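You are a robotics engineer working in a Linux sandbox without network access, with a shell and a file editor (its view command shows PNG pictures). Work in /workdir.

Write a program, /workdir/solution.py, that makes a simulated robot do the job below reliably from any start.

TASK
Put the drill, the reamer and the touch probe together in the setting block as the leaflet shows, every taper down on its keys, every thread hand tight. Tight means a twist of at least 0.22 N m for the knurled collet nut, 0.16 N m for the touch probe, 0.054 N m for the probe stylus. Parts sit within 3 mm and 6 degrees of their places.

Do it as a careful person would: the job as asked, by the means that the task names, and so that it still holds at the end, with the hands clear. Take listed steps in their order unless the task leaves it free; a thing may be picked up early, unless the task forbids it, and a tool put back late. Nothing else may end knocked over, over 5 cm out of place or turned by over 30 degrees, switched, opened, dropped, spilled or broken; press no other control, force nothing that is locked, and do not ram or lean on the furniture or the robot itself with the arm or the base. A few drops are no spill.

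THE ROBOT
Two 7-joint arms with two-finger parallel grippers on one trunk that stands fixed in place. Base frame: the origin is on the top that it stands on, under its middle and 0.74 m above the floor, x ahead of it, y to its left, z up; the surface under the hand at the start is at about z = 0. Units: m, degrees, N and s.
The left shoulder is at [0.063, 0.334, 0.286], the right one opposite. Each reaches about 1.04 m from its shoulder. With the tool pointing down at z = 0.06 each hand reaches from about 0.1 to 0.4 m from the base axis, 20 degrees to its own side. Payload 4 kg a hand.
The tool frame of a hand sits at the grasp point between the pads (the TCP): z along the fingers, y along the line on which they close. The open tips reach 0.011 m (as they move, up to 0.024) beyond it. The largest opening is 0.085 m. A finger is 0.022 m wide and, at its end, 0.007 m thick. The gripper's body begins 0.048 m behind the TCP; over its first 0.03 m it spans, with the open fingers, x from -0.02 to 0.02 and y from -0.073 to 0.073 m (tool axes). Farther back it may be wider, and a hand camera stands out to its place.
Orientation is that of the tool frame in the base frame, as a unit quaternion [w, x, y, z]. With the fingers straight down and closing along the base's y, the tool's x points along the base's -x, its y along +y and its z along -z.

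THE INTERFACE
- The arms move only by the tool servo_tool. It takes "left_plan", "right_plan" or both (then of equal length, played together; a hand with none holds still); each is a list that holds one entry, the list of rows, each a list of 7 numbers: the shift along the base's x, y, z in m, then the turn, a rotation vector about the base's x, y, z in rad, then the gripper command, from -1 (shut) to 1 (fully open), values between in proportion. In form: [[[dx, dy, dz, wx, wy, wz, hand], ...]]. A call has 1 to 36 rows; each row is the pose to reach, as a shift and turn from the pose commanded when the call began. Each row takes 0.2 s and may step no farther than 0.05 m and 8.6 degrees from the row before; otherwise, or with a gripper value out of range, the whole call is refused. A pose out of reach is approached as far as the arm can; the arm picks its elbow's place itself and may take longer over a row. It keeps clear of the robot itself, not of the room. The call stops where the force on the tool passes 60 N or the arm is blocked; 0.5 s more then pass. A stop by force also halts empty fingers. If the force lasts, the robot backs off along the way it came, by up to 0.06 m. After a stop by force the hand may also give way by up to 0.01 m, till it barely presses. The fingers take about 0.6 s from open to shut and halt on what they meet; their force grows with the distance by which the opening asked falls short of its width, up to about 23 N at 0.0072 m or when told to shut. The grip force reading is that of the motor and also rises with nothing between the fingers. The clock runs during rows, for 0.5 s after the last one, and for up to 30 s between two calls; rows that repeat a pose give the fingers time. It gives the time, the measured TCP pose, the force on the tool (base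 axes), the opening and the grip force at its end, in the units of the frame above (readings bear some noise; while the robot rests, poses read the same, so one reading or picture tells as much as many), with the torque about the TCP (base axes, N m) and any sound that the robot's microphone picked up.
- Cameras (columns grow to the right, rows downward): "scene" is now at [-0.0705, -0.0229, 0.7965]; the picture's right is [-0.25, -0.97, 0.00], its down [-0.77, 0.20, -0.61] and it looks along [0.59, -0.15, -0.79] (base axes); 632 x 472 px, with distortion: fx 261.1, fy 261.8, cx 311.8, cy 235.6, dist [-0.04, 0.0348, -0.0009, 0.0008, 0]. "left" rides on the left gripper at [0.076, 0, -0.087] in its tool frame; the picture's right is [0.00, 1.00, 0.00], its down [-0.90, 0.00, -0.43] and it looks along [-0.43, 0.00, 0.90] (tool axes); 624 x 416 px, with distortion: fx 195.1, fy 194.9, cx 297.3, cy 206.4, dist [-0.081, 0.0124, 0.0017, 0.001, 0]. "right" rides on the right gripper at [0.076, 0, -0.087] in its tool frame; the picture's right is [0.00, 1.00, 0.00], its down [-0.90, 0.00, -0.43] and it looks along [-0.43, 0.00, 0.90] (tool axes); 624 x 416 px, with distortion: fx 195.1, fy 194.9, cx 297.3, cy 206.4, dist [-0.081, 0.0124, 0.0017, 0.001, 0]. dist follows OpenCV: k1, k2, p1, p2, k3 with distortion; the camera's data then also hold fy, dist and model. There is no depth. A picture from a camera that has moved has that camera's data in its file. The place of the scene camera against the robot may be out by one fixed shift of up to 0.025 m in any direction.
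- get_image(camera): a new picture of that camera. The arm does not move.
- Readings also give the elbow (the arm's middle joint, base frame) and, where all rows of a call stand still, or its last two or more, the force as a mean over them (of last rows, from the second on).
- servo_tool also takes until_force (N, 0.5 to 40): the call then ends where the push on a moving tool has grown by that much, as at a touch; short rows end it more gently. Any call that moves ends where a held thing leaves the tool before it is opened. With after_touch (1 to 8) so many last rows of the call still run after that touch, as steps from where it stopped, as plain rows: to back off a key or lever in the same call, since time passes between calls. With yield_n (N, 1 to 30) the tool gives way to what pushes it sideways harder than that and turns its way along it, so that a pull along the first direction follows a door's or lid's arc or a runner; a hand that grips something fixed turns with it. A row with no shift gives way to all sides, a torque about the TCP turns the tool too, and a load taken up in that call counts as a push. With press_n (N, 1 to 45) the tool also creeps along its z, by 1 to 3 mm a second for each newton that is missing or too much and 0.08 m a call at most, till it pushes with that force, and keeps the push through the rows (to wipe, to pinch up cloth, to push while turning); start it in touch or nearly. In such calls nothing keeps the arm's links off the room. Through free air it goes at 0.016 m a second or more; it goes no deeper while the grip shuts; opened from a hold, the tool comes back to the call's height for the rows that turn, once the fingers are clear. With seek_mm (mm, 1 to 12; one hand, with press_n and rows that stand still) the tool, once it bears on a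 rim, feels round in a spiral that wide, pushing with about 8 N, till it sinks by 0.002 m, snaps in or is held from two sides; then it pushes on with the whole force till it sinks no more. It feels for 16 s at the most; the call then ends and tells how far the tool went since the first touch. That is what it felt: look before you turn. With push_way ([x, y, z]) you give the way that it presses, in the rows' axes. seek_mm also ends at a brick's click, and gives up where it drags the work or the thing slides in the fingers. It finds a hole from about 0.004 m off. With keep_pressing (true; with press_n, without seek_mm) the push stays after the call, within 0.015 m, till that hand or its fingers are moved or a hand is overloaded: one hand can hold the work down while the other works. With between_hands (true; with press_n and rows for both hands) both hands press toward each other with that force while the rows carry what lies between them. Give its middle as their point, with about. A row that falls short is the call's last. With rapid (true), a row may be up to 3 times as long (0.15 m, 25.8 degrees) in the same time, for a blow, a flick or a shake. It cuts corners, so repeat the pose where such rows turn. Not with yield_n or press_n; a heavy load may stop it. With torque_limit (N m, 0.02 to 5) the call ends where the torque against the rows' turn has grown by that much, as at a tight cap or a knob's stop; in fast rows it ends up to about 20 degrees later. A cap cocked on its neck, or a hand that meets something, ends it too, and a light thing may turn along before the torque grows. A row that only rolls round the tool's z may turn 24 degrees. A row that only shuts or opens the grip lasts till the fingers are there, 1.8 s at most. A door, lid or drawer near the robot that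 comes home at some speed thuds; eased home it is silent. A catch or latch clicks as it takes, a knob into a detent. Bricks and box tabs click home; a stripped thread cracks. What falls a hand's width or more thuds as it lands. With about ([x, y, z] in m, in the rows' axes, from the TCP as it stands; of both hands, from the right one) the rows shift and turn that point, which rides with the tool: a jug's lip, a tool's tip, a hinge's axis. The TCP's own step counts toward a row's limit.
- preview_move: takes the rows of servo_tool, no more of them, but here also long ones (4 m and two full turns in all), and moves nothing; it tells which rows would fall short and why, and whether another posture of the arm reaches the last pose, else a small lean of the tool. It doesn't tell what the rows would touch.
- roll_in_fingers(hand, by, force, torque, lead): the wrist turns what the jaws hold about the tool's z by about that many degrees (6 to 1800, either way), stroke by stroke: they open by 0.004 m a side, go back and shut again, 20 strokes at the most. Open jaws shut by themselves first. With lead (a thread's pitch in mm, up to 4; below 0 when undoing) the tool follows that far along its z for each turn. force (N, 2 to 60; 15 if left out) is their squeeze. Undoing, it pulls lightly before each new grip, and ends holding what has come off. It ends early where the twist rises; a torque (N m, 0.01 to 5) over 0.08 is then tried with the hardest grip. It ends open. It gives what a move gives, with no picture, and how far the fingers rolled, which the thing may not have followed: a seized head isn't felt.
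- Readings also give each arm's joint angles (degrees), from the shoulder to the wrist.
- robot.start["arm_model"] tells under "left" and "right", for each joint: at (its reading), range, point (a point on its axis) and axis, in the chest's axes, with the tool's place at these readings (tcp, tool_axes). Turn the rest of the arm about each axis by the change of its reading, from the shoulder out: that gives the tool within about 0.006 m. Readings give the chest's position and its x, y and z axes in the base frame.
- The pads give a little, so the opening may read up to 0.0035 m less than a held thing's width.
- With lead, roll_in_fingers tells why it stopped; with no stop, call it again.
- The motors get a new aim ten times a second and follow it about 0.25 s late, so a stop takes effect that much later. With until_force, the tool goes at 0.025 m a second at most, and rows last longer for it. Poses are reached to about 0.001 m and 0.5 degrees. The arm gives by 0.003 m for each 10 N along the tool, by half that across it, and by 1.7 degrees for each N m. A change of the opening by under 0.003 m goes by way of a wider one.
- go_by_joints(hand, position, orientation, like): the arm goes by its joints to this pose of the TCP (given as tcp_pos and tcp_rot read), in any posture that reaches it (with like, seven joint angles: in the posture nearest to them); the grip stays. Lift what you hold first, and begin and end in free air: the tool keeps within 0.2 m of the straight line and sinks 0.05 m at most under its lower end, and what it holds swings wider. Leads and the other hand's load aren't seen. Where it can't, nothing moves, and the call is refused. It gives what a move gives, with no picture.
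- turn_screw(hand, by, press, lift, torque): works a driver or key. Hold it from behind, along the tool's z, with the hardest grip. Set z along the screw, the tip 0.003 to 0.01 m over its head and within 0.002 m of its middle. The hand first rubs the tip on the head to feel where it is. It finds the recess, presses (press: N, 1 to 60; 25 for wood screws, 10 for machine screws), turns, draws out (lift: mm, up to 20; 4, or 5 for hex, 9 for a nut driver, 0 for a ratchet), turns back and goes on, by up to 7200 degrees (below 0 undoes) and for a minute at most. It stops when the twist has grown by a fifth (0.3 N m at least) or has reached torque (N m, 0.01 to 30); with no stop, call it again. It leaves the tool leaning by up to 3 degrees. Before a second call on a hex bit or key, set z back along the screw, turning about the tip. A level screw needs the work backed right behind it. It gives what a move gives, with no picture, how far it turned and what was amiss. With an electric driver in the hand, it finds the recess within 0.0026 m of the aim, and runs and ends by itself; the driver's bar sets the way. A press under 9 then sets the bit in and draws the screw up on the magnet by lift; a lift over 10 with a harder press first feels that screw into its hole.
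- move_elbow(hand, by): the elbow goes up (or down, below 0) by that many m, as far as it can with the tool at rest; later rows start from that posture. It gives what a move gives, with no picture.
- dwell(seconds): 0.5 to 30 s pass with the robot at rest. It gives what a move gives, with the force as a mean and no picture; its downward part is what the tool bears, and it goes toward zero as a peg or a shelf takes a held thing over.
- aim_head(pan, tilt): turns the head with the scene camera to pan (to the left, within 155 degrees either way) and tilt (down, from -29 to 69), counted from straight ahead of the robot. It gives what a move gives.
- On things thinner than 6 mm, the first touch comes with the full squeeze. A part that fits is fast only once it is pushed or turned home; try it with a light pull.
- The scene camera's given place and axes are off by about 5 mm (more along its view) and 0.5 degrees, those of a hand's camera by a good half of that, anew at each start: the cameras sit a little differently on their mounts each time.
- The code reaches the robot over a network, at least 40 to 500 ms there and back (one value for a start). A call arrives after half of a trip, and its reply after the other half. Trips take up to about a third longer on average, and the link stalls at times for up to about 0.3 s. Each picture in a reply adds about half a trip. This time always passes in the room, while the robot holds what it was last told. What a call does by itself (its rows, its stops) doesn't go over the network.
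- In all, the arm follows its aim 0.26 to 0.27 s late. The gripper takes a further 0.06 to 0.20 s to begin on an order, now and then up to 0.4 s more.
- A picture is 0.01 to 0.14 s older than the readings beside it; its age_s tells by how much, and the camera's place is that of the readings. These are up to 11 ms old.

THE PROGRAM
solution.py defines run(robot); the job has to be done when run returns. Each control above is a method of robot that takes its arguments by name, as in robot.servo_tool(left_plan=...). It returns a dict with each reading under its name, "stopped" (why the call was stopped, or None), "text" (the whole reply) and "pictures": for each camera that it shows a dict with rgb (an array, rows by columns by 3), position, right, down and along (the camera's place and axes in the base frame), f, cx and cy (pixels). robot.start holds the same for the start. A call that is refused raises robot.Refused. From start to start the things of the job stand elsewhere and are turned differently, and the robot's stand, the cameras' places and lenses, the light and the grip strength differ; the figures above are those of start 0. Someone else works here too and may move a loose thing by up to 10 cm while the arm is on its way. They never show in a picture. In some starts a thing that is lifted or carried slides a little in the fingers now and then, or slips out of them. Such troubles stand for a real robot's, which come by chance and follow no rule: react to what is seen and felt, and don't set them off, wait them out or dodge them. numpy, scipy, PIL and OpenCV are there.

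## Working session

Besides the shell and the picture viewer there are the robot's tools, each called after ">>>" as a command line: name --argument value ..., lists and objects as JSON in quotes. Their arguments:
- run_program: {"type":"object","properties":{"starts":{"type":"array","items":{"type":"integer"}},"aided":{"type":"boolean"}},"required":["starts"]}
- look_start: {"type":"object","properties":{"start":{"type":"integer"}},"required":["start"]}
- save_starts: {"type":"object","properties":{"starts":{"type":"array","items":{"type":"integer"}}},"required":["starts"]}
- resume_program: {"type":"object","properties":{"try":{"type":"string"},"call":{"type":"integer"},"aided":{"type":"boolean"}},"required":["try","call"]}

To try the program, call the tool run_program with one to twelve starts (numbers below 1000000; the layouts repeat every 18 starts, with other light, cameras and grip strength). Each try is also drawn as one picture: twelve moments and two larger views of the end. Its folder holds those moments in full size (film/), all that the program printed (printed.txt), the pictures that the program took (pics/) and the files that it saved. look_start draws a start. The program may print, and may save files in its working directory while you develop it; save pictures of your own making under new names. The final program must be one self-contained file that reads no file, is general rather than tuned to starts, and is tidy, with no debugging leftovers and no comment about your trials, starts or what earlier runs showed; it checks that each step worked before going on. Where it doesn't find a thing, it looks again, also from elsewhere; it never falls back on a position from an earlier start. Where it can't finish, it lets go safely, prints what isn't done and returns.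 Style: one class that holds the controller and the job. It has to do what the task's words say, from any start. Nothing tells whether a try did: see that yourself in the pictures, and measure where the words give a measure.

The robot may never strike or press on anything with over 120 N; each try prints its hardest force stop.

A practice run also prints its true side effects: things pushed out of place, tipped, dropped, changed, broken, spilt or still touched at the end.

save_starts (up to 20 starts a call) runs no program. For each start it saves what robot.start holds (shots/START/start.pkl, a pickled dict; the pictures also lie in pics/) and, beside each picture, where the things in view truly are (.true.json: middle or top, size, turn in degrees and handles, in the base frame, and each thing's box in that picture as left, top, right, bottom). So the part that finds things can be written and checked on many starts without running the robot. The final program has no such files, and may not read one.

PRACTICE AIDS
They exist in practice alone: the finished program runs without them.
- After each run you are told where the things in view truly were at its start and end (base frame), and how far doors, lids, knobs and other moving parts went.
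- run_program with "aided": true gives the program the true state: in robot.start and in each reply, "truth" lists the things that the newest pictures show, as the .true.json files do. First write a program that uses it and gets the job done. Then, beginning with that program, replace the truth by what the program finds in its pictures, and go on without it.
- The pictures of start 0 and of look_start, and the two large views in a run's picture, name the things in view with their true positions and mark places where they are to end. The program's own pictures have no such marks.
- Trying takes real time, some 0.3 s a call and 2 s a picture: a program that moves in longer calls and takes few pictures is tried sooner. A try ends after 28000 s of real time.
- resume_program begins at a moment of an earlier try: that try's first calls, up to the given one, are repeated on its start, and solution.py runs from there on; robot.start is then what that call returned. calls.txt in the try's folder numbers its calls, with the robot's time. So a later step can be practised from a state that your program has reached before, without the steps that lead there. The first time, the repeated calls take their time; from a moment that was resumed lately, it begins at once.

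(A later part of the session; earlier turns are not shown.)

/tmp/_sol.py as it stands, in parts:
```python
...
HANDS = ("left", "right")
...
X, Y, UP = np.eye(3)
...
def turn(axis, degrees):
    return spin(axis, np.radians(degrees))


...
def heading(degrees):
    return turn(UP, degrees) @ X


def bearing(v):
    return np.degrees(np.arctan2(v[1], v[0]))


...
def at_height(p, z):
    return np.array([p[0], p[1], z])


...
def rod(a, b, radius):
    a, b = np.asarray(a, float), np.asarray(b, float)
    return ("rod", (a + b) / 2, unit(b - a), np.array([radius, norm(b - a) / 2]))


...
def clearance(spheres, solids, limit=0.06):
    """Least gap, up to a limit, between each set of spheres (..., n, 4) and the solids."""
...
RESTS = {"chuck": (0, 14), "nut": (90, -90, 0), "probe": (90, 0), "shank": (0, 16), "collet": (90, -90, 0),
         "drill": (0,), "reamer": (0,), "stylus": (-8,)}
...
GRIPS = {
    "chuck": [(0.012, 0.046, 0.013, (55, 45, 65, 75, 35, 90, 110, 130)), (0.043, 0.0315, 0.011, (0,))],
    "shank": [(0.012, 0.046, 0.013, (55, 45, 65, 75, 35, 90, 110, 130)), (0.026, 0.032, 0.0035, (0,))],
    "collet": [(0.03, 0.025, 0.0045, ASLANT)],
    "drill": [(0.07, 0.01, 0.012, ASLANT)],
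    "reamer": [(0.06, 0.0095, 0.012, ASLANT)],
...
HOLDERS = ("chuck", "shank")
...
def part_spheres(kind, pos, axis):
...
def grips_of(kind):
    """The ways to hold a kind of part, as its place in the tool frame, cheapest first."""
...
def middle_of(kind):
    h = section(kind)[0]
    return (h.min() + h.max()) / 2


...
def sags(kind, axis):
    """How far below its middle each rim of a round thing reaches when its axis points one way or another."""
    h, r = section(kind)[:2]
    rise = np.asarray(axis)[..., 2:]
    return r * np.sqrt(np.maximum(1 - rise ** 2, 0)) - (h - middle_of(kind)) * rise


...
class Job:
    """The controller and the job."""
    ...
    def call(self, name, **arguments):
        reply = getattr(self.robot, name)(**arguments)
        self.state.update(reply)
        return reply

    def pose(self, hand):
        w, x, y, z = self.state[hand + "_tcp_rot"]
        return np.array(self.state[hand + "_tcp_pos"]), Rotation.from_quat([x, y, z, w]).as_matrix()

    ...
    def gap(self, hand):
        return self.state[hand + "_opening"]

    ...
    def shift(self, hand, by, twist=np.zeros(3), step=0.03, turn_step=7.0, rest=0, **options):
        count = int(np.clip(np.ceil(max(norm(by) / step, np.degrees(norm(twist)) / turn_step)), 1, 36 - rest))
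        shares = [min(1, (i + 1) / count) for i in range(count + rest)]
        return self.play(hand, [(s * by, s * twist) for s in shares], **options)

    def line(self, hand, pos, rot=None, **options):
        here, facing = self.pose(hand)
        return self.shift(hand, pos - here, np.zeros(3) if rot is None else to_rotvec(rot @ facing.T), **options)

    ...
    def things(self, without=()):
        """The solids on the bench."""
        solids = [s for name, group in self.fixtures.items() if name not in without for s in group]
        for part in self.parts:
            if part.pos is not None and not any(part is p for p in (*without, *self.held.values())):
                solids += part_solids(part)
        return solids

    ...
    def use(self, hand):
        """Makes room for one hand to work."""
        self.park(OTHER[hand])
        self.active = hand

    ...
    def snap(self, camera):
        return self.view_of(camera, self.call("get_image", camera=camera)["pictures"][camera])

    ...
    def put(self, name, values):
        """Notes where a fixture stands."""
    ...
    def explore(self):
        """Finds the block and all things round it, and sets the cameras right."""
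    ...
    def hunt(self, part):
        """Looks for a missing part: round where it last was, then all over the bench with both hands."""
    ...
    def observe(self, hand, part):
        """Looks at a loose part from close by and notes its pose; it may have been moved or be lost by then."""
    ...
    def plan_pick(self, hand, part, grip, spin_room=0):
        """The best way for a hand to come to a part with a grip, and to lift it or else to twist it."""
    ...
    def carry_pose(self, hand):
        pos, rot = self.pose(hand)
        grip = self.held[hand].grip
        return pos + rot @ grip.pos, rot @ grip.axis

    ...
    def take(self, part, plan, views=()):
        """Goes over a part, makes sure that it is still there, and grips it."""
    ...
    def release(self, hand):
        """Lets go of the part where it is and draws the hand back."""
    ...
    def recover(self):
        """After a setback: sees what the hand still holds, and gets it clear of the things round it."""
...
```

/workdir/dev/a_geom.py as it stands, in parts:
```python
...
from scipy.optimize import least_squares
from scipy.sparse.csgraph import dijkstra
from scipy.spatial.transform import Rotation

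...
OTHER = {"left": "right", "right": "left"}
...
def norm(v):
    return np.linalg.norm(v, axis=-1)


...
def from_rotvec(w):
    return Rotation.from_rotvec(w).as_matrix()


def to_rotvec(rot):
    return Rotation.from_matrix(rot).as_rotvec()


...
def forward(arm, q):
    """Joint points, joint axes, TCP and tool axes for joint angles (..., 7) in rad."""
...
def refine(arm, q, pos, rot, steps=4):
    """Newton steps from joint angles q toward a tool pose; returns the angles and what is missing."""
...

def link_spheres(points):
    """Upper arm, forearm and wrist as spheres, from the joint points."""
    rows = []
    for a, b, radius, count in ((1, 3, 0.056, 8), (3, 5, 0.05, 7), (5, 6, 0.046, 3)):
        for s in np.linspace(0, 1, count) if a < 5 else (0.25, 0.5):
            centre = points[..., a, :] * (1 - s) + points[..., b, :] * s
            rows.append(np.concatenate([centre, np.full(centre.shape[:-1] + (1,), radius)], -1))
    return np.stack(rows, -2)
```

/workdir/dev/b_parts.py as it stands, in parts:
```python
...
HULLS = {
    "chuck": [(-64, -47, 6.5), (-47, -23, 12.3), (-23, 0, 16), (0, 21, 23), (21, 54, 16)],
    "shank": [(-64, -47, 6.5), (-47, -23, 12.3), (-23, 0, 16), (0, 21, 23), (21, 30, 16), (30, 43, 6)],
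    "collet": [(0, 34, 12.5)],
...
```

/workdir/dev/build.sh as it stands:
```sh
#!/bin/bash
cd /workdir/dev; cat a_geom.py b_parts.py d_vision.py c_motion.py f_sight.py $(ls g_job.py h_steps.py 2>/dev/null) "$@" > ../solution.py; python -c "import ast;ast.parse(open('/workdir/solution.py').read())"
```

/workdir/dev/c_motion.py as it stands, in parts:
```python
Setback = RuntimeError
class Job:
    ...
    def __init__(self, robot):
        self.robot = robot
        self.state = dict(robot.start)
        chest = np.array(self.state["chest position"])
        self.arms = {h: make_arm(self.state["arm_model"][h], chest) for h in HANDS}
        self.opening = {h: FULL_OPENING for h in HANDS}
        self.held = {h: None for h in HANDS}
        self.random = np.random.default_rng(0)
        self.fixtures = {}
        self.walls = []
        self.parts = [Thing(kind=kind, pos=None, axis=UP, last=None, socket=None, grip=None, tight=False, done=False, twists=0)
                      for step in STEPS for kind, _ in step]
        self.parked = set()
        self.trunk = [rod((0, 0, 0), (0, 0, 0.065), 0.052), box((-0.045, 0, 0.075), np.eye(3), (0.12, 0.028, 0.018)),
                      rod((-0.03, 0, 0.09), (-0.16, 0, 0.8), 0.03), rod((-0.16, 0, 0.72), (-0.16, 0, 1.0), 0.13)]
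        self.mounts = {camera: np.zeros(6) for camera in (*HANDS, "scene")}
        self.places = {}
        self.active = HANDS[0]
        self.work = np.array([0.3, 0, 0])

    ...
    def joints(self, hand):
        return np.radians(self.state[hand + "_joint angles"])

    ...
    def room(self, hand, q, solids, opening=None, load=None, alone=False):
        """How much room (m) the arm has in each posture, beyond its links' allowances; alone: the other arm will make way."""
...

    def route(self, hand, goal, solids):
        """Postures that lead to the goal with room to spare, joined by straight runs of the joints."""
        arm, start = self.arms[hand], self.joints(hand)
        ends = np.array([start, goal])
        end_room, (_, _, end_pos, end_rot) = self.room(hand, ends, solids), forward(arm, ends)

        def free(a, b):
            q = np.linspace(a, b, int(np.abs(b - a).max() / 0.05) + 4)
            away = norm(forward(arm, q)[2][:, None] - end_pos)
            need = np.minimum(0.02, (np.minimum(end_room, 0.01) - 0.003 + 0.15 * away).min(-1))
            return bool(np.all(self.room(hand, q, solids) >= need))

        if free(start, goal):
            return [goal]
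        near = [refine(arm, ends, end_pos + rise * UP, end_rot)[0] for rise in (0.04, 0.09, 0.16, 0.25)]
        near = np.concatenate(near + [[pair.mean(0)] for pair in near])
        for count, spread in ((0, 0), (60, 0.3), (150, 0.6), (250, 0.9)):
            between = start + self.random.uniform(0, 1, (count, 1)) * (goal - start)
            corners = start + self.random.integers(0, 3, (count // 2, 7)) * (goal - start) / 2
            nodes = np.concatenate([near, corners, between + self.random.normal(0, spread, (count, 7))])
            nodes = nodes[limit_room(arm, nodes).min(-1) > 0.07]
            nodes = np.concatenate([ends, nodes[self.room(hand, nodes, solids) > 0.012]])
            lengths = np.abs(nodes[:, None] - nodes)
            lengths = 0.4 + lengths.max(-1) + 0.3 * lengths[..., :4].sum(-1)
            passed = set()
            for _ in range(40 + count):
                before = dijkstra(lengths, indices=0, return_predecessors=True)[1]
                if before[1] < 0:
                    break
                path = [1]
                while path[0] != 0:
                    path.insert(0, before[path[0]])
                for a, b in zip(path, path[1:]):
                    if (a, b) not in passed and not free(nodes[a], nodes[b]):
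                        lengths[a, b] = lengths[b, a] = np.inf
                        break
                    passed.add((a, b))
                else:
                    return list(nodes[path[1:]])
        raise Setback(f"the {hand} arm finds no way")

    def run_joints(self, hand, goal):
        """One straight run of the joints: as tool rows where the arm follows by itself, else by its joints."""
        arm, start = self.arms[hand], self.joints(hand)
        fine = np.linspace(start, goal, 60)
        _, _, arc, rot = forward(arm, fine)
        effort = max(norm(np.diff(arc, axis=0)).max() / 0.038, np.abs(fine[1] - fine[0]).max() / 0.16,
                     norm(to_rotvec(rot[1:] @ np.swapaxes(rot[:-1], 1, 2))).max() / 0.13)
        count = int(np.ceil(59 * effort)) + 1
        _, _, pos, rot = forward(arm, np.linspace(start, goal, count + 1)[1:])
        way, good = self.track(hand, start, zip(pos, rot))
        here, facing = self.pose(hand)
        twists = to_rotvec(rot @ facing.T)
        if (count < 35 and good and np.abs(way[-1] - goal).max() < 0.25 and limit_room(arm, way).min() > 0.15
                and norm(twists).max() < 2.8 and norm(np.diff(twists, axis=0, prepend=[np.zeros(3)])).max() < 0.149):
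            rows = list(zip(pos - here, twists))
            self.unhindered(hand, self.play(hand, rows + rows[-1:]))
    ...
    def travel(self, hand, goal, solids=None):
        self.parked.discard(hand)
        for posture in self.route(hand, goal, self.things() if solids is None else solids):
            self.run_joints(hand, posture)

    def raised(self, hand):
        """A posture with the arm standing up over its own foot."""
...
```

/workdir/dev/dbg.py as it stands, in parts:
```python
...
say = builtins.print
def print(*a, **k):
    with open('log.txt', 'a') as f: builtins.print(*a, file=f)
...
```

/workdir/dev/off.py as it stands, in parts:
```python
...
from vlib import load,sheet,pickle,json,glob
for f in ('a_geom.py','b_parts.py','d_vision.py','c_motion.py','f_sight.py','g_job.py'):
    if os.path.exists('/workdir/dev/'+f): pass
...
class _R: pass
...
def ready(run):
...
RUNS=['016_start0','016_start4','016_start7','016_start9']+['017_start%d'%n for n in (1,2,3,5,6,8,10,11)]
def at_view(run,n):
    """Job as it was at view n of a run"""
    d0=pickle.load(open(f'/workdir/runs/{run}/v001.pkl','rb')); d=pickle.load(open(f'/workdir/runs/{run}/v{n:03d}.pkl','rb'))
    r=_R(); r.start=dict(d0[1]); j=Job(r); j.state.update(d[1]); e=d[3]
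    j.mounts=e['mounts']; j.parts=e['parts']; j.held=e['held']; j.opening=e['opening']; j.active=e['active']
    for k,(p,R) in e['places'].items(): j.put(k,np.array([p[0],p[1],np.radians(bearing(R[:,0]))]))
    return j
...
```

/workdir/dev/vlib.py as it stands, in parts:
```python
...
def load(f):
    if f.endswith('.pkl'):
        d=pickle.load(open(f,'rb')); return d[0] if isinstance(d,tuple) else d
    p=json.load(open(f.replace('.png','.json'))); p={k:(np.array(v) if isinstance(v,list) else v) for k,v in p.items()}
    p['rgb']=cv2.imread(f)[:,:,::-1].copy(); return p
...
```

View /workdir/view/inhand.png

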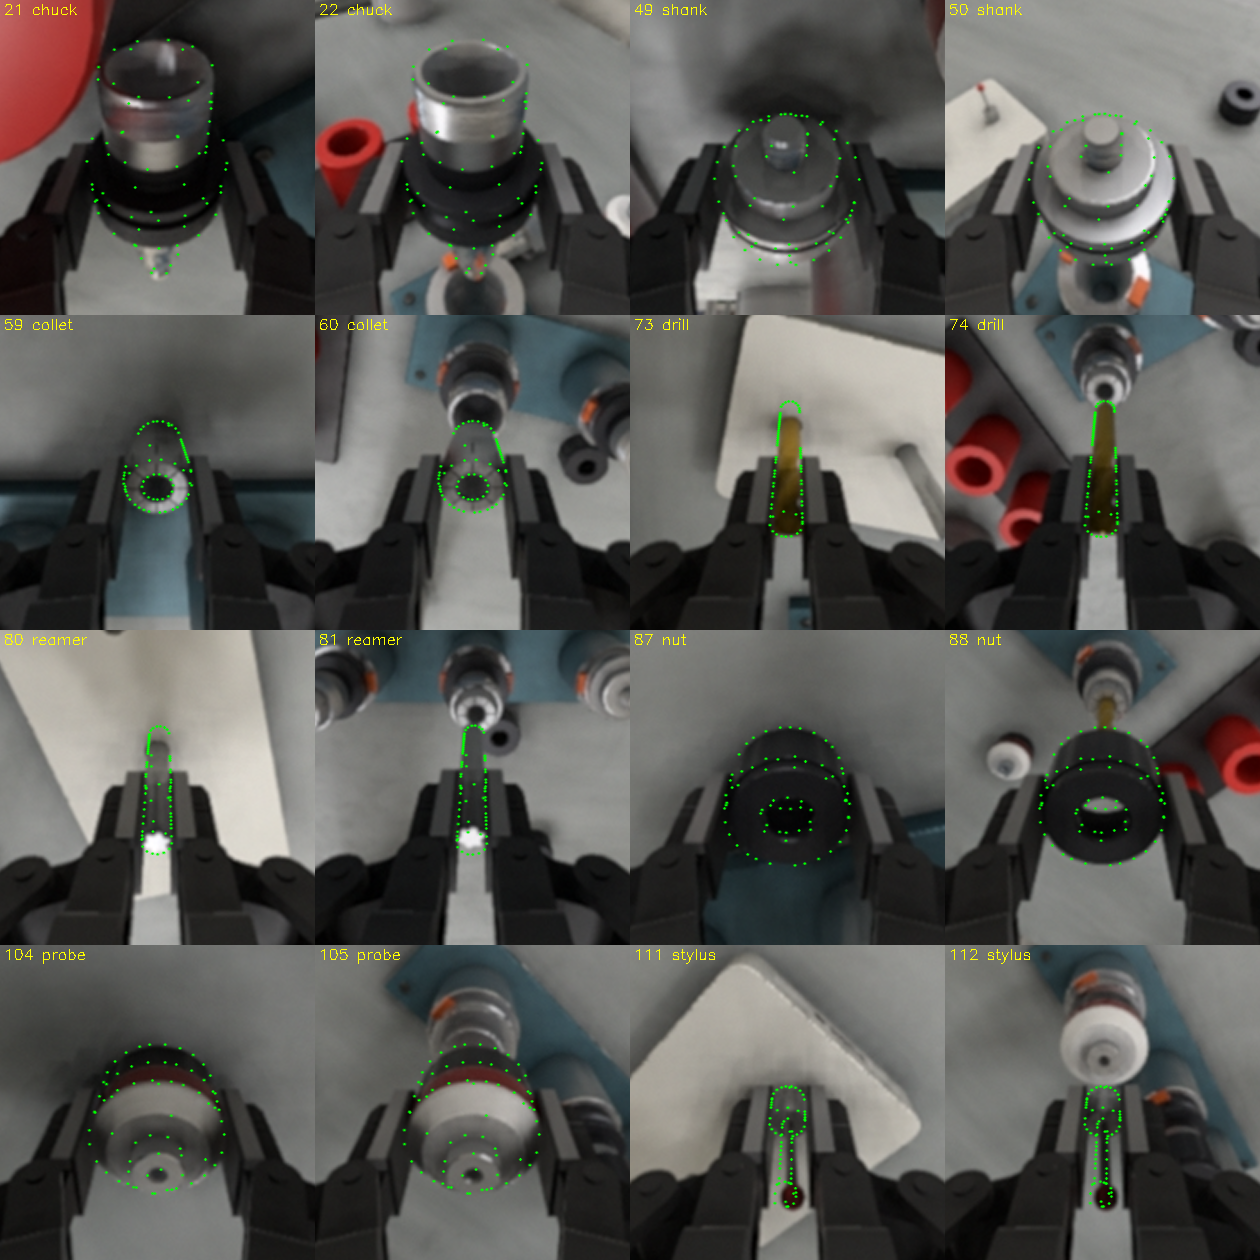

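```bash
cd /workdir/runs; for n in 13 14; do echo --- $n; grep 'in hand\|plan ' 019_start$n/log.txt | cut -c1-150 | awk '/plan/{p=$2" "$4" "$5; next} {print p, $0}' | cut -c1-100; done; grep -n -B12 -A6 'SETBACK' 019_start12/log.txt | cut -c1-220
```

```text
--- 13
chuck 65 2.0    in hand 0.25 0.28 believed err [-0.6, 0.3, 0.5] tilt 87/89 fit err [-0.3, 0.3, 0.8] 
chuck 65 2.0    in hand 0.2 0.28 believed err [0.0, 0.1, 0.1] tilt 0/2 fit err [-2.0, 0.1, 2.2] tilt
chuck 65 2.0    in hand 0.23 0.32 believed err [-0.3, 0.1, 1.5] tilt 0/0 fit err [-1.3, 0.1, 3.6] ti
shank 90 1.5    in hand 0.19 0.22 believed err [-0.4, -0.1, -0.8] tilt 91/92 fit err [-0.6, -0.1, -0
shank 90 1.5    in hand 0.13 0.14 believed err [-0.1, -0.2, -0.6] tilt 90/90 fit err [0.7, -0.2, -1.
collet 0 0.0    in hand 0.26 0.27 believed err [-0.7, -0.2, -0.0] tilt 0/0 fit err [0.4, -0.2, -0.4]
collet 0 0.0    in hand 0.26 0.33 believed err [-1.0, 0.2, -0.4] tilt 0/0 fit err [-2.6, 0.2, 1.0] t
collet 0 0.0    in hand 0.31 0.32 believed err [-0.7, 0.4, 0.0] tilt 0/0 fit err [-2.1, 0.4, 1.9] ti
collet 0 0.0    in hand 0.4 0.42 believed err [0.4, -0.4, -0.2] tilt 0/0 fit err [0.0, -0.4, 1.0] ti
probe 0 0.0    in hand 0.25 0.36 believed err [0.4, 0.2, 0.0] tilt 0/0 fit err [-0.7, 0.2, 0.3] tilt
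probe 0 0.0    in hand 0.27 0.31 believed err [0.9, -0.1, 0.1] tilt 0/0 fit err [0.4, -0.1, 0.2] til
probe 0 0.0    in hand 0.28 0.32 believed err [-0.0, 0.5, 0.0] tilt 0/0 fit err [0.0, 0.5, -0.6] til
probe 0 0.0    in hand 0.23 0.33 believed err [-0.4, 0.1, 0.8] tilt 0/0 fit err [-0.6, 0.1, -0.0] ti
nut 20 1.3    in hand 0.61 0.68 believed err [1.0, -0.5, 0.2] tilt 0/0 fit err [-0.6, -0.5, 2.1] til
nut 20 1.3    in hand 0.57 0.67 believed err [0.7, 0.1, -0.1] tilt 0/0 fit err [-1.1, 0.1, 1.6] tilt
probe 0 0.0    in hand 0.27 0.29 believed err [-0.6, -0.1, -0.0] tilt 0/0 fit err [-1.7, -0.1, 1.5] 
probe 0 0.0    in hand 0.21 0.29 believed err [-0.1, 0.0, -0.5] tilt 0/0 fit err [-2.5, 0.0, 2.4] ti
--- 14
chuck 55 0.0    in hand 0.21 0.25 believed err [0.9, 0.1, 0.2] tilt 91/89 fit err [-0.8, 0.1, 1.4] t
chuck 55 0.0    in hand 0.22 0.36 believed err [1.8, 0.2, 0.0] tilt 0/1 fit err [-0.7, 0.2, 0.8] til
chuck 55 0.0    in hand 0.27 0.32 believed err [0.4, 0.1, 0.5] tilt 0/0 fit err [-1.0, 0.1, 3.9] til
chuck 55 3.2    in hand 0.33 0.39 believed err [-0.3, -0.1, 0.4] tilt 89/89 fit err [-2.3, -0.1, 1.7
chuck 55 3.2    in hand 0.3 0.3 believed err [0.0, -0.7, 0.8] tilt 0/1 fit err [-0.2, -0.7, 1.0] til
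chuck 55 3.2    in hand 0.25 0.33 believed err [0.0, -0.5, 0.5] tilt 0/1 fit err [-0.7, -0.5, 4.1] t
collet 0 0.0    in hand 0.23 0.25 believed err [0.3, -0.2, -0.0] tilt 0/0 fit err [0.6, -0.2, -0.4] 
collet 0 0.0    in hand 0.3 0.38 believed err [0.0, 0.2, -0.2] tilt 0/0 fit err [-1.9, 0.2, 1.8] til
collet 0 0.0    in hand 0.21 0.24 believed err [0.4, 0.2, -0.0] tilt 0/0 fit err [1.6, 0.2, -3.1] ti
collet 0 0.0    in hand 0.21 0.39 believed err [0.9, 0.1, -0.1] tilt 0/0 fit err [-0.9, 0.1, 1.0] ti
collet 0 0.0    in hand 0.17 0.2 believed err [0.1, -0.8, -0.0] tilt 0/1 fit err [-1.8, -0.8, 2.0] t
collet 0 0.0    in hand 0.26 0.42 believed err [-0.4, -0.7, -0.6] tilt 0/0 fit err [-1.7, -0.7, -0.5
collet 0 0.0    in hand 0.23 0.26 believed err [-0.4, 0.2, 0.0] tilt 0/0 fit err [-1.2, 0.2, 0.6] ti
collet 0 0.0    in hand 0.24 0.35 believed err [-1.0, 0.1, 0.1] tilt 0/1 fit err [-3.8, 0.1, 4.2] ti
nut 0 0.0    in hand 0.49 0.61 believed err [0.5, -0.2, 0.5] tilt 0/0 fit err [-1.6, -0.2, 2.5] tilt
nut 0 0.0    in hand 0.44 0.59 believed err [0.4, -0.5, 0.4] tilt 0/1 fit err [-1.4, -0.5, 1.5] tilt
nut 0 0.0    in hand 0.51 0.62 believed err [0.8, 0.1, 0.5] tilt 0/0 fit err [-1.0, 0.1, 2.8] tilt 0
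nut 0 0.0    in hand 0.52 0.68 believed err [0.8, -0.0, 0.3] tilt 0/0 fit err [-1.2, -0.0, 2.8] tilt
collet 0 0.0    in hand 0.23 0.3 believed err [-0.3, 0.3, 0.0] tilt 0/0 fit err [1.9, 0.3, -4.5] til
collet 0 0.0    in hand 0.27 0.39 believed err [0.9, -0.1, -0.1] tilt 0/0 fit err [-0.8, -0.1, 1.4] 
collet 0 0.0    in hand 0.17 0.19 believed err [0.5, -0.2, 0.0] tilt 0/0 fit err [-0.9, -0.2, 1.7] t
collet 0 0.0    in hand 0.26 0.35 believed err [0.9, -0.3, 0.3] tilt 0/0 fit err [-1.3, -0.3, 3.0] t
collet 0 0.0    in hand 0.2 0.27 believed err [0.0, -0.6, -0.0] tilt 0/1 fit err [-0.5, -0.6, -0.8] 
collet 0 0.0    in hand 0.21 0.4 believed err [0.1, 0.2, 0.3] tilt 0/1 fit err [-2.5, 0.2, 2.4] tilt
collet 0 0.0    in hand 0.2 0.27 believed err [0.4, 0.2, 0.0] tilt 0/0 fit err [1.9, 0.2, -3.6] tilt
collet 0 0.0    in hand 0.33 0.37 believed err [-0.2, 0.1, 0.1] tilt 0/0 fit err [-1.7, 0.1, 2.2] ti
collet 0 0.0    in hand 0.17 0.23 believed err [-0.0, 0.1, -0.0] tilt 0/0 fit err [-1.0, 0.1, 2.5] t
collet 0 0.0    in hand 0.37 0.43 believed err [-0.6, -0.3, 0.9] tilt 0/1 fit err [-1.3, -0.3, 3.1] 
nut 0 0.0    in hand 0.5 0.6 believed err [-0.1, -0.1, 0.5] tilt 0/0 fit err [-1.6, -0.1, 2.8] tilt 
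nut 0 0.0    in hand 0.51 0.63 believed err [0.4, -0.2, -0.4] tilt 0/0 fit err [-1.5, -0.2, 2.1] til
144-   view 30 right
145-   hover 0.24 0.22 0.99 [-0.09    0.1548  0.0882] err [0.4, 0.1, 0.1] tilt 90/89
146-   #98 t259.5 r 2r [2.6,-11.1,-46.4] 1d {'until_force': 8} -> [72.3,-151.2,54.8] F[-0.3,-0.3,0.4] Mz-0.04 o66.1 
147-   #99 t260.8 r 2r [1.1,-1.3,-5.8] 0d {'until_force': 8} -> [73.8,-151.9,49.7] F[-0.1,-0.1,0.9] Mz-0.01 o66.1 
148-   #100 t262.0 r 2r [-0.1,-1.8,-5.5] 0d {'until_force': 8} -> [73.1,-153.2,43.9] F[0.3,0.2,-0.7] Mz-0.02 o66.1 
149-   #101 t264.1 r 2r [0.0,0.0,0.0] 0d  -> [73.3,-153.0,44.0] F[0.3,0.0,0.0] Mz0.03 o46.0 
150-   view 31 right
151-   in hand 0.25 0.32 believed err [0.0, -0.2, -0.1] tilt 90/89 fit err [-2.5, -0.2, 1.3] tilt 90/89
152-   #103 t266.6 r 6r [0.0,0.0,30.0] 0d {'until_force': 25} -> [73.6,-154.0,74.8] F[0.0,0.1,-4.9] Mz-0.02 o46.0 
153-   #104 t268.2 r 4r [0.0,0.0,60.0] 0d  -> [72.2,-153.4,134.5] F[0.4,0.6,-5.1] Mz0.0 o46.0 
154-   #105 t273.8 r go_by_joints  -> [109.1,-140.4,258.0] F[-0.1,-0.9,-4.2] Mz0.0 o46.0 
155-   #106 t280.6 r go_by_joints  -> [378.2,-207.8,183.6] F[0.8,-0.5,-0.1] Mz0.01 o0.2 {'stopped': 'stopped (right hand): the held thing left the tool; the commanded pose is now the measured one','stopped (right hand)':
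156:SETBACK the right arm stopped: stopped (right hand): the held thing left the tool; the commanded pose is now the measured one
157-   #107 t282.4 r 2r [0.0,0.0,0.0] 0d  -> [378.2,-207.8,183.6] F[-1.2,-0.4,-0.3] Mz0.0 o60.2 
158-== chuck 1 282.4
159-   #108 t284.1 r 2r [0.0,0.0,0.0] 0d  -> [378.2,-207.8,183.6] F[0.4,0.0,0.2] Mz0.01 o85.0 
160-   #109 t288.8 r 19r [-76.5,20.9,-0.6] 112d  -> [301.7,-186.3,183.7] F[-0.1,0.0,0.3] Mz0.0 o85.0 
161-   view 32 right
162-   #111 t293.3 r 15r [5.3,4.6,-0.7] 90d  -> [306.6,-182.9,182.1] F[0.2,-0.3,1.2] Mz-0.01 o85.0 
```

```bash
cd /workdir/runs; sed -n '/== chuck 1 223.8/,/== chuck 1 328/p' 019_start13/log.txt | cut -c1-200;  sed -n '/== nut 0 718/,/== nut 0 880/p;/== stylus 2 1231/,$p' 019_start12/log.txt | grep -A12 'foot' | cut -c1-420 | grep -v view
```

```text
== chuck 1 223.8
   #86 t239.4 r go_by_joints  -> [720.3,-318.5,555.5] F[1.0,1.1,0.5] Mz0.01 o46.1 
   #87 t243.1 r 15r [-125.6,-149.3,384.7] 49d  -> [592.6,-466.1,941.1] F[-0.1,-1.1,-0.6] Mz0.0 o46.1 
   #88 t244.9 r go_by_joints  -> [228.5,-425.1,1230.2] F[-0.1,-0.1,0.6] Mz-0.01 o46.1 
   #89 t250.7 l 25r [234.8,-440.0,-587.8] 81d  -> [461.7,-208.4,641.7] F[0.7,0.0,-0.3] Mz0.0 o85.2 
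   #90 t252.9 l go_by_joints  -> [178.6,-95.0,118.2] F[-1.4,0.2,1.2] Mz-0.01 o85.2 
   view 28 left
   #92 t256.7 l 13r [-66.6,37.3,36.2] 70d  -> [113.8,-58.5,154.0] F[-0.7,-0.3,-0.1] Mz0.01 o85.2 
   #93 t259.4 l go_by_joints  -> [107.9,-7.1,118.2] F[-0.6,0.2,0.1] Mz-0.02 o85.2 
   view 29 left
   observed chuck 0.26 err [1.5, -0.3, 1.3] tilt 92/89
   plan chuck left 45 2.7 0.066 8.9
   #95 t269.4 l 2r [0.0,0.0,0.0] 0d  -> [107.4,-7.3,118.0] F[-0.1,0.3,0.4] Mz0.02 o66.4 
   #96 t274.4 l 4r [0.0,0.2,40.1] 0d  -> [107.6,-6.9,158.2] F[-0.1,0.2,-0.3] Mz-0.02 o66.4 
   #97 t279.5 l go_by_joints  -> [275.3,228.5,216.9] F[-0.1,-0.5,0.2] Mz0.02 o66.4 
   #98 t283.8 l go_by_joints  -> [76.6,-109.8,73.1] F[-0.4,-0.4,-0.6] Mz0.01 o66.4 
   view 30 left
   hover 0.16 -0.13 0.74 [-0.0608 -0.0766 -0.2094] err [97.4, 18.6, 3.1] tilt 91/75
SETBACK the chuck has moved
== chuck 1 283.8
SETBACK the left arm finds no way
== chuck 1 283.8
SETBACK the left arm finds no way
== chuck 1 283.8
SETBACK the left arm finds no way
== chuck 1 283.8
   #100 t315.1 l go_by_joints  -> [77.0,-109.1,114.4] F[-0.8,-1.1,0.5] Mz0.0 o66.4 
   #101 t319.0 l go_by_joints  -> [306.0,241.9,228.1] F[-0.1,0.3,0.7] Mz0.0 o66.4 
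   #102 t322.4 l 14r [-114.9,-309.2,-69.0] 65d  -> [191.1,-68.3,160.0] F[0.0,0.7,-0.4] Mz0.01 o66.4 
   #103 t324.0 l 4r [0.0,1.0,-40.9] 0d  -> [191.2,-66.7,118.6] F[0.8,-0.5,-1.1] Mz0.0 o66.4 
   view 31 left
   #105 t328.6 l go_by_joints  -> [132.3,-71.7,135.6] F[-0.2,0.7,-0.1] Mz0.0 o66.4 
   view 32 left
   observed chuck 0.01 err [24.2, 19.0, 0.8] tilt 80/74
   found chuck 0.19 err [0.1, -0.4, 0.0] tilt 76/74
== chuck 1 328.6
   foot [0.0002 0.0007 0.1242]
   foot [0.0002 0.0007 0.1242]
   #345 t837.4 r roll_in_fingers {'by': 1260,'lead': 1.5,'torque': 0.4} -> [306.8,-115.9,154.6] F[0.0,-0.4,0.6] Mz-0.01 o63.2 {'fingers rolled': 830.0,'strokes': 6}
   #346 t877.1 r roll_in_fingers {'by': 540,'lead': 1.5,'torque': 0.4} -> [307.4,-116.4,153.2] F[0.3,-0.8,0.7] Mz0.02 o61.8 {'stopped': 'the twist at the wrist rose to the torque asked for','fingers rolled': 245.0,'strokes': 4}
   #347 t878.5 r 2r [0.0,0.0,0.0] 0d  -> [307.4,-116.4,153.2] F[-0.3,0.7,0.3] Mz0.01 o57.2 
   #348 t880.7 r 7r [0.3,-0.6,90.0] 0d  -> [308.0,-117.4,244.2] F[0.0,1.1,-0.1] Mz0.01 o57.2 
== nut 0 880.7
== stylus 2 1231.7
   #434 t1235.5 r 10r [68.0,-114.0,-27.2] 54d  -> [498.1,-444.0,138.0] F[-0.4,-0.7,0.4] Mz0.04 o58.3 
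   #436 t1242.6 r go_by_joints  -> [526.2,-416.1,136.6] F[-0.4,0.4,-0.5] Mz0.0 o58.3 
   observed stylus 0.33 err [-0.4, -0.2, 0.3] tilt 0/0
   plan stylus right 0 0.0 0.033 1.5
--
   foot [ 0.0008 -0.0006  0.1461]
   foot [ 0.0008 -0.0006  0.1461]
   #454 t1330.1 r roll_in_fingers {'by': 1260,'lead': 0.7,'torque': 0.11} -> [448.7,-258.0,178.5] F[-0.3,0.3,-0.1] Mz-0.01 o19.5 {'fingers rolled': 860.0,'strokes': 6}
   #455 t1367.2 r roll_in_fingers {'by': 540,'lead': 0.7,'torque': 0.11} -> [448.6,-257.7,178.2] F[0.6,0.0,-0.4] Mz-0.01 o19.5 {'stopped': 'the twist at the wrist rose to the torque asked for','fingers rolled': 226.0,'strokes': 4}
   #456 t1368.6 r 2r [0.0,0.0,0.0] 0d  -> [448.6,-257.7,178.2] F[0.3,-0.2,-0.4] Mz0.0 o26.6 
   #457 t1370.6 r 6r [-0.1,-0.2,90.0] 0d  -> [447.0,-258.9,268.3] F[0.3,-0.2,-0.8] Mz0.0 o26.6 
== stylus 2 1370.6
   #458 t1374.3 r go_by_joints  -> [461.2,-268.5,299.3] F[-0.6,0.1,0.1] Mz-0.02 o26.6 
   #459 t1377.2 r go_by_joints  -> [500.8,-312.1,207.0] F[-0.7,0.0,-0.4] Mz0.02 o26.6 
   measured stylus 0.28 0.144 err [-0.6, 0.4, -0.8] tilt 0/0
   #461 t1381.2 r 13r [-33.6,39.4,56.4] 72d  -> [466.9,-272.6,263.9] F[-0.2,0.1,-0.1] Mz-0.01 o26.6 
   #462 t1385.3 r go_by_joints  -> [446.9,-256.4,250.1] F[-0.1,0.5,0.0] Mz0.01 o26.6 
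```

```bash
cd /workdir/dev; cat >> off.py <<'E'
def layout(n):
    """Job with all parts known, right after exploring"""
    f=f'/tmp/layout{n}.pkl'
    if not os.path.exists(f):
        run=[r for r in RUNS if r.endswith(f'start{n}')]
        if run:
            j,views,truth=ready(run[0]); j.parts=pickle.load(open(f'/tmp/{run[0]}.parts','rb'))
        else:
            for run in sorted(glob.glob(f'/workdir/runs/*_start{n}'))[::-1]:
                L=open(run+'/log.txt').read() if os.path.exists(run+'/log.txt') else ''
                if '\n== ' in L: break
            k=int(L[L.index('\n== '):].split('view ')[1].split()[0]); j=at_view(os.path.basename(run),k)
        pickle.dump((j.robot.start,j.state,j.places,[(p.kind,p.pos,p.axis) for p in j.parts]),open(f,'wb'))
    start,state,places,parts=pickle.load(open(f,'rb'))
    r=_R(); r.start=start; j=Job(r); j.state.update(state)
    for k,(p,R) in places.items(): j.put(k,np.array([p[0],p[1],np.radians(bearing(R[:,0]))]))
    for p,(k,pos,axis) in zip(j.parts,parts): assert p.kind==k; p.pos,p.axis=pos,axis
    return j
def displace(j,p,rng,far=0.1):
    m0=p.pos+middle_of(p.kind)*p.axis
    for _ in range(200):
        m=m0+heading(rng.uniform(0,360))*rng.uniform(0.05,far); rise=rng.choice([r for r in RESTS[p.kind]][:2] if p.kind in HOLDERS else RESTS[p.kind][:1])
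        ax=UP if rise==90 else turn(UP,rng.uniform(0,360))@turn(Y,-rise)@X
        m[2]=sags(p.kind,ax).max(); pos=m-middle_of(p.kind)*ax
        feet=[rod(at_height(a.shoulder,0),a.shoulder,0.06) for a in j.arms.values()]
        if clearance(part_spheres(p.kind,pos,ax),j.things([p])+j.trunk+j.walls+feet)>0.002: p.pos,p.axis=pos,ax; return True
E
cat > t18.py <<'E'
from off import *
T=(90,75,110,55,130,40,145)
FAM={'flange':(0.012,0.046,0.013),'nose':(0.04,0.032,0.011),'tap1':(-0.014,0.030,0.011),'tap2':(-0.034,0.024,0.008),'stud':(-0.057,0.0106,0.004)}
rng=np.random.default_rng(int(sys.argv[1]))
def feas(j,p):
    out={}
    for name,f in FAM.items():
        if name=='nose' and p.kind=='shank': f=(0.036,0.012,0.008)
        GRIPS[p.kind]=[(*f,T)]
        gs=grips_of(p.kind); out[name]='-'
        for sh,lo,hi in (('0',0,1),('1',1,2),('2',2,3)):
            some=[g for g in gs if lo<=g.cost-0.3*T.index(g.tilt)+1e-6<hi]
            if any(j.plan_pick(h,p,g) for g in some for h in HANDS): out[name]=sh; break
        if name=='flange' and out[name]=='0': break
    return out
for n in map(int,sys.argv[2:]):
    for i in range(3):
        for k in range(5):
            j=layout(n); p=j.parts[i]
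            if k and not displace(j,p,rng): continue
            print(n,p.kind,k,(p.pos[:2]*1000).round(),' '.join(f'{a}:{b}' for a,b in feas(j,p).items()),flush=True)
E
python - <<'E'
from off import *
for n in range(15): layout(n)
E
(timeout 500 python t18.py 1 0 2 4 6 8 10 12 14 > /tmp/a.txt 2>&1 &  timeout 500 python t18.py 2 1 3 5 7 9 11 13 > /tmp/b.txt 2>&1; wait); cat /tmp/a.txt /tmp/b.txt | wc -l; cat /tmp/a.txt /tmp/b.txt | grep -v 'flange:0'
```

```text
block 0.5673667644667745
block 0.5756734590373264
block 0.6732300429572887
block 0.5196992992449438
block 0.4438666998801285
block 0.5790520185265495
block 0.5631293583647954
block 0.7115270590167901
block 0.6126750919464987
block 0.4905856428292219
block 0.4870564152814274
block 0.6263127890359514
225
0 chuck 0 [ 231. -126.] flange:- nose:0 tap1:- tap2:0 stud:0
2 chuck 1 [380.  -1.] flange:1 nose:0 tap1:0 tap2:0 stud:0
2 chuck 3 [249. -51.] flange:- nose:0 tap1:1 tap2:0 stud:0
2 shank 4 [361.  12.] flange:2 nose:1 tap1:0 tap2:0 stud:0
4 chuck 1 [187. 205.] flange:2 nose:1 tap1:0 tap2:0 stud:0
8 shank 4 [171. 218.] flange:2 nose:2 tap1:- tap2:0 stud:0
10 chuck 2 [ 436. -100.] flange:1 nose:0 tap1:2 tap2:1 stud:0
10 chuck 2 [  60. -227.] flange:2 nose:2 tap1:0 tap2:0 stud:0
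10 shank 0 [449. -43.] flange:- nose:1 tap1:2 tap2:0 stud:0
12 chuck 0 [ 218. -120.] flange:1 nose:0 tap1:0 tap2:0 stud:0
12 chuck 1 [ 114. -244.] flange:2 nose:- tap1:0 tap2:0 stud:0
14 chuck 0 [ 119. -239.] flange:1 nose:0 tap1:0 tap2:0 stud:0
14 chuck 4 [  76. -248.] flange:- nose:0 tap1:- tap2:- stud:2
14 shank 0 [220. -89.] flange:- nose:1 tap1:1 tap2:0 stud:0
14 shank 1 [ 231. -140.] flange:1 nose:1 tap1:2 tap2:- stud:-
14 shank 2 [ 224. -145.] flange:2 nose:2 tap1:1 tap2:0 stud:1
14 shank 3 [ 177. -134.] flange:- nose:2 tap1:0 tap2:1 stud:0
14 shank 4 [ 234. -142.] flange:2 nose:1 tap1:2 tap2:- stud:-
1 chuck 0 [280. -31.] flange:1 nose:1 tap1:0 tap2:0 stud:1
3 chuck 4 [  98. -236.] flange:2 nose:1 tap1:0 tap2:0 stud:0
3 chuck 0 [ 265. -255.] flange:2 nose:0 tap1:1 tap2:0 stud:0
3 chuck 1 [ 270. -169.] flange:2 nose:0 tap1:1 tap2:1 stud:1
5 chuck 0 [ 185. -149.] flange:- nose:- tap1:0 tap2:0 stud:-
5 shank 1 [  68. -120.] flange:2 nose:- tap1:0 tap2:0 stud:0
5 shank 3 [  48. -229.] flange:2 nose:2 tap1:0 tap2:0 stud:0
7 chuck 0 [ 229. -232.] flange:1 nose:0 tap1:0 tap2:0 stud:0
9 shank 0 [225. -37.] flange:1 nose:2 tap1:- tap2:- stud:-
9 shank 4 [282. -62.] flange:1 nose:2 tap1:0 tap2:0 stud:0
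11 chuck 0 [ 291. -317.] flange:- nose:0 tap1:0 tap2:0 stud:0
13 chuck 0 [242.  -1.] flange:1 nose:0 tap1:- tap2:- stud:2
13 shank 1 [211. -69.] flange:1 nose:1 tap1:- tap2:- stud:-
```

```bash
cd /workdir/dev; cp c_motion.py /tmp/c_motion_old.py; python - <<'E'
s=open('c_motion.py').read()
a=s.index('    def route(self'); b=s.index('    def run_joints')
new='''    def route(self, hand, goal, solids):
        """Postures that lead to the goal with room to spare, joined by straight runs of the joints.

        Ways grow from both ends, first upward and then at random, till two of them can be joined."""
        def free(a, b):
            """The share of each run from postures a to postures b that comes before anything is too near."""
            shares = (1 - np.cos(np.linspace(0, np.pi, int(effort(a, b).max() / 0.045) + 5))) / 2
            q = a + np.multiply.outer(shares, b - a)
            away = norm(forward(arm, q)[2][..., None, :] - end_pos)
            need = np.minimum(margin, (np.minimum(end_room, 0.01) - 0.002 + 5 * margin * away).min(-1))
            return shares[np.cumprod(self.room(hand, q[1:], solids) >= need[1:], 0).sum(0)]

        def grow(ways, first):
            tips = np.array([way[-1] for way in ways])
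            if first:
                roots, rises = np.zeros(4, int), np.outer((0.04, 0.09, 0.16, 0.25), UP)
                aims = refine(arm, tips[roots], forward(arm, tips)[2] + rises, forward(arm, tips[roots])[3])[0]
            else:
                aims = ends[0] + self.random.uniform(-0.3, 1.3, (10, 7)) * (ends[1] - ends[0]) + self.random.normal(0, 0.45, (10, 7))
                aims = np.concatenate([aims, self.random.permutation(self.visited[hand][-8:])[:2]])
                some = self.random.integers(len(tips), size=8)
                roots = np.concatenate([effort(tips, aims[:, None]).argmin(1), some])
                _, _, pos, rot = forward(arm, tips[some])
                pos = pos + self.random.normal(0, 0.06, (8, 3)) + 0.04 * UP
                aims = np.concatenate([aims, refine(arm, tips[some], pos, from_rotvec(self.random.normal(0, 0.2, (8, 3))) @ rot)[0]])
            steps = np.clip(aims, arm.limits[:, 0] + 0.08, arm.limits[:, 1] - 0.08) - tips[roots]
            steps *= np.minimum(1, 1.1 / (effort(0, steps) + 1e-6))[:, None]
            shares = free(tips[roots], tips[roots] + steps)
            ways += [ways[root] + [tips[root] + (1 if share == 1 else 0.7 * share) * step]
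                     for root, share, step in zip(roots, shares, steps) if share * effort(0, step) > 0.06]

        arm, ends = self.arms[hand], np.array([self.joints(hand), goal])
        end_room, end_pos = self.room(hand, ends, solids), forward(arm, ends)[2]
        out, back, tried = [[ends[0]]], [[goal]], set()
        for attempt in range(70):
            margin = 0.02 if attempt < 8 else 0.008
            cost = effort(np.array([way[-1] for way in out])[:, None], np.array([way[-1] for way in back]))
            cost += 0.1 * np.add.outer(*[[len(way) for way in ways] for ways in (out, back)])
            for pair in tried:
                cost[pair] = np.inf
            for _ in range(min(8, cost.size - len(tried))):
                a, b = np.unravel_index(cost.argmin(), cost.shape)
                if free(out[a][-1], back[b][-1]) == 1:
                    way, short = out[a] + back[b][::-1], []
                    while len(way) > 1:
                        way = way[next((i for i in range(len(way) - 1, 1, -1) if free(way[0], way[i]) == 1), 1):]
                        short.append(way[0])
                    return short
                tried.add((a, b))
                cost[a] += 0.3
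                cost[:, b] += 0.3
                cost[a, b] = np.inf
            grow(out, attempt == 0)
            grow(back, attempt == 0)
        raise Setback(f"the {hand} arm finds no way")

'''
s=s[:a]+new+s[b:]
s=s.replace("""        self.parked = set()
""","""        self.parked = set()
        self.visited = {h: [self.joints(h)] for h in HANDS}
""")
s=s.replace("""            self.run_joints(hand, posture)
""","""            self.visited[hand].append(self.joints(hand))
            self.run_joints(hand, posture)
""")
s=s.replace("        effort = max(norm(np.diff(arc","        pace = max(norm(np.diff(arc").replace("                     norm(to_rotvec(rot[1:] @","                   norm(to_rotvec(rot[1:] @").replace("np.ceil(59 * effort)","np.ceil(59 * pace)")
open('c_motion.py','w').write(s)
s=open('a_geom.py').read()
s=s.replace('''def link_spheres(points):''','''def effort(a, b):
    """How far apart two postures are; the big joints count most."""
    return norm((b - a) * (1, 1, 0.8, 0.8, 0.5, 0.5, 0.35))


def link_spheres(points):''').replace("from scipy.sparse.csgraph import dijkstra\n","")
open('a_geom.py','w').write(s)
E
cat > t19.py <<'E'
from off import *
rng=np.random.default_rng(0)
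for n in map(int,sys.argv[1:]):
    j=layout(n)
    for h in HANDS:
        j.state[OTHER[h]+'_joint angles']=np.degrees(j.raised(OTHER[h])).tolist(); j.parked={OTHER[h]}
        goals=[j.raised(h)]
        GRIPS['chuck']=GRIPS['shank']=[(0.012,0.046,0.013,(55,90,130))]
        for p in j.parts[:5]:
            for g in grips_of(p.kind)[:6:2]:
                pl=j.plan_pick(h,p,g)
                if pl: goals.append(pl.first)
        j.state[h+'_opening']=0.05
        res=[]
        for i in range(6):
            a,b=rng.choice(len(goals),2,replace=False) if len(goals)>1 else (0,0)
            j.state[h+'_joint angles']=np.degrees(goals[a]).tolist(); j.visited[h]=[goals[a]]; t=time.process_time()
            try: r=j.route(h,goals[b],j.things()); r=f'{len(r)}:{sum(effort(x,y) for x,y in zip([goals[a]]+r,r))/max(effort(goals[a],goals[b]),.01):.1f}'
            except Setback: r=f'FAIL({j.room(h,np.array([goals[a],goals[b]]),j.things())})'
            res.append(f'{r}/{time.process_time()-t:.1f}s')
        print(n,h,' '.join(res),flush=True)
E
(timeout 500 python t19.py 0 2 4 6 8 10 12 14 > /tmp/a.txt 2>&1 &  timeout 500 python t19.py 1 3 5 7 9 11 13 > /tmp/b.txt 2>&1; wait); cat /tmp/a.txt /tmp/b.txt
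```

```text
0 left 2:1.6/0.1s 2:1.2/0.1s 1:1.0/0.0s 2:1.6/0.1s 2:1.3/0.0s 2:1.2/0.1s
0 right 2:1.2/0.1s 1:1.0/0.0s 2:1.2/0.1s 2:1.2/0.1s 2:1.1/0.1s 2:1.2/0.1s
2 left 3:1.7/0.3s 1:1.0/0.0s 2:1.2/0.3s 1:1.0/0.0s 1:1.0/0.0s 1:1.0/0.0s
2 right 2:1.5/0.1s 2:1.2/0.0s 2:1.5/0.1s 2:1.1/0.0s 1:1.0/0.0s 1:1.0/0.0s
4 left 2:1.1/0.0s 2:1.3/0.1s 2:1.5/0.1s 2:1.3/0.1s 2:1.2/0.1s 3:1.5/0.1s
4 right 3:1.2/0.3s 3:2.1/0.3s 2:1.1/0.4s 2:1.0/0.3s 2:1.2/0.4s 2:1.1/0.3s
6 left 1:1.0/0.0s 2:1.1/0.1s 2:1.2/0.1s 2:1.6/0.1s 1:1.0/0.0s 2:1.1/0.1s
6 right 2:1.6/0.1s 2:2.5/0.1s 2:1.2/0.1s 1:1.0/0.0s 2:1.1/0.1s 2:1.6/0.1s
8 left 2:1.4/0.0s 3:1.4/0.1s 2:1.1/0.0s 1:1.0/0.0s 3:1.4/0.1s 2:1.4/0.0s
8 right 2:1.3/0.1s 2:1.4/0.1s 2:1.2/0.1s 1:1.0/0.0s 1:1.0/0.0s 2:1.5/0.1s
10 left 1:1.0/0.0s 1:1.0/0.0s 2:1.3/0.1s 1:1.0/0.0s 2:1.2/0.1s 3:2.6/0.5s
10 right 2:1.5/0.1s 1:1.0/0.0s 1:1.0/0.0s 1:1.0/0.0s 1:1.0/0.0s 1:1.0/0.0s
12 left 2:1.3/0.3s 2:1.3/0.1s 2:1.2/0.3s 1:1.0/0.0s 2:1.4/0.5s 3:1.4/0.1s
12 right 1:1.0/0.0s 2:1.2/0.1s 1:1.0/0.0s 2:1.2/0.1s 1:1.0/0.0s 2:1.6/0.1s
14 left 1:1.0/0.0s 1:1.0/0.0s 2:1.4/0.1s 2:1.3/0.1s 1:1.0/0.0s 2:1.3/0.1s
14 right 2:1.2/0.1s 1:1.0/0.0s 3:1.4/0.3s 2:1.2/0.1s 2:1.4/0.0s 1:1.0/0.0s
1 left 1:1.0/0.0s 2:1.1/0.1s 2:1.2/0.5s 1:1.0/0.0s 1:1.0/0.0s 3:1.3/0.1s
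1 right 1:1.0/0.0s 1:1.0/0.0s 2:1.6/0.1s 1:1.0/0.0s 2:1.1/0.1s 1:1.0/0.0s
3 left 2:1.1/0.4s 3:1.7/0.2s 2:1.1/0.4s 2:1.4/0.4s 2:1.2/0.0s 2:1.2/0.0s
3 right 1:1.0/0.0s 1:1.0/0.0s 1:1.0/0.0s 3:1.2/0.2s 3:1.8/0.1s 2:1.1/0.3s
5 left 2:1.2/0.0s 2:1.2/0.3s 2:1.2/0.0s 1:1.0/0.0s 2:1.4/0.2s 1:1.0/0.0s
5 right 2:1.3/0.1s 1:1.0/0.0s 1:1.0/0.0s 2:1.2/0.1s 2:1.3/0.1s 1:1.0/0.0s
7 left 2:1.2/0.1s 2:1.4/0.3s 1:1.0/0.0s 2:1.3/0.3s 3:1.4/0.1s 2:1.2/0.3s
7 right 1:1.0/0.0s 2:1.3/0.0s 2:1.4/0.1s 1:1.0/0.0s 1:1.0/0.0s 1:1.0/0.0s
9 left 2:1.3/0.1s 3:1.5/0.1s 2:1.4/0.2s 1:1.0/0.0s 2:1.7/0.1s 2:1.3/0.1s
9 right 1:1.0/0.0s 2:1.1/0.0s 2:1.2/0.1s 3:1.3/1.8s 3:1.5/0.9s 2:1.1/0.3s
11 left 1:1.0/0.0s 1:1.0/0.0s 2:1.2/0.3s 1:1.0/0.0s 2:1.1/0.0s 2:1.2/0.0s
11 right 3:1.5/0.1s 2:1.3/0.1s 1:1.0/0.0s 1:1.0/0.0s 2:1.3/0.1s 1:1.0/0.0s
13 left 2:1.5/0.4s 3:1.3/0.1s 2:1.4/0.3s 2:1.2/0.1s 2:1.7/0.2s 2:1.6/0.0s
13 right 2:1.2/0.1s 1:1.0/0.0s 1:1.0/0.0s 2:1.4/0.1s 1:1.0/0.0s 2:2.1/0.1s
```

```bash
cd /workdir/dev; python - <<'E'
s=open('b_parts.py').read()
s=s.replace('''    "chuck": [(-64, -47, 6.5), (-47, -23, 12.3), (-23, 0, 16), (0, 21, 23), (21, 54, 16)],
    "shank": [(-64, -47, 6.5), (-47, -23, 12.3), (-23, 0, 16), (0, 21, 23), (21, 30, 16), (30, 43, 6)],''','''    "chuck": [(-64, -47, 6.5), (-47, -30, 11.3), (-30, -15, 13.5), (-15, 0, 15.8), (0, 21, 23), (21, 54, 16)],
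    "shank": [(-64, -47, 6.5), (-47, -30, 11.3), (-30, -15, 13.5), (-15, 0, 15.8), (0, 21, 23), (21, 30, 16), (30, 43, 6)],''')
open('b_parts.py','w').write(s)
E
cat > e10.py <<'E'

def run(robot):
    j=Job(robot); j.explore()
    tests=[('nose',(0.04,0.032,0.011),(90,75)),('tap1',(-0.014,0.030,0.011),(90,)),('tap2',(-0.034,0.024,0.008),(90,75,110)),('nose55',(0.04,0.032,0.011),(55,45)),('tap2-130',(-0.034,0.025,0.008),(130,)),('stud',(-0.057,0.0106,0.004),(90,110))]
    for name,f,tilts in tests:
      try:
        best=None
        for p in j.parts[:2]:
            if p.pos is None: continue
            GRIPS[p.kind]=[(*f,tilts)]
            for g in grips_of(p.kind):
                if g.cost>1: continue
                for h in HANDS:
                    pl=j.plan_pick(h,p,g)
                    if pl and (best is None or pl.cost+2*(h!=j.active)<best[0]): best=(pl.cost+2*(h!=j.active),p,pl)
        if not best: say(name,'no plan'); continue
        _,p,pl=best; h=pl.hand; j.use(h)
        views=j.observe(h,p)
        if not views: say(name,'lost'); j.hunt(p) if p.pos is None else 0; continue
        pl=j.plan_pick(h,p,pl.grip)
        j.take(p,pl,views); p0,R0=j.pose(h); w=j.gap(h)
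        def rep(): 
            j.snap(h); return j.miss(p,*j.carry_pose(h),j.pose(h)[1])+f' o{j.gap(h)*1000:.1f}'
        j.shift(h,0.03*UP,step=0.005); j.shift(h,0.07*UP,step=0.015); a=rep()
        j.shift(h,0.06*UP,step=0.04); j.shift(h,-0.06*UP,step=0.04); j.call('dwell',seconds=3); b=rep()
        say(name,pl.grip.tilt,f'w{w*1000:.1f}',a,'|',b)
        j.line(h,p0+0.0*UP,R0,step=0.004,until_force=3)
        j.release(h)
      except Exception as e:
        say(name,'ERR',str(e)[:100]); j.recover()
E
./build.sh dbg.py e10.py
```

```text
(no output)
```

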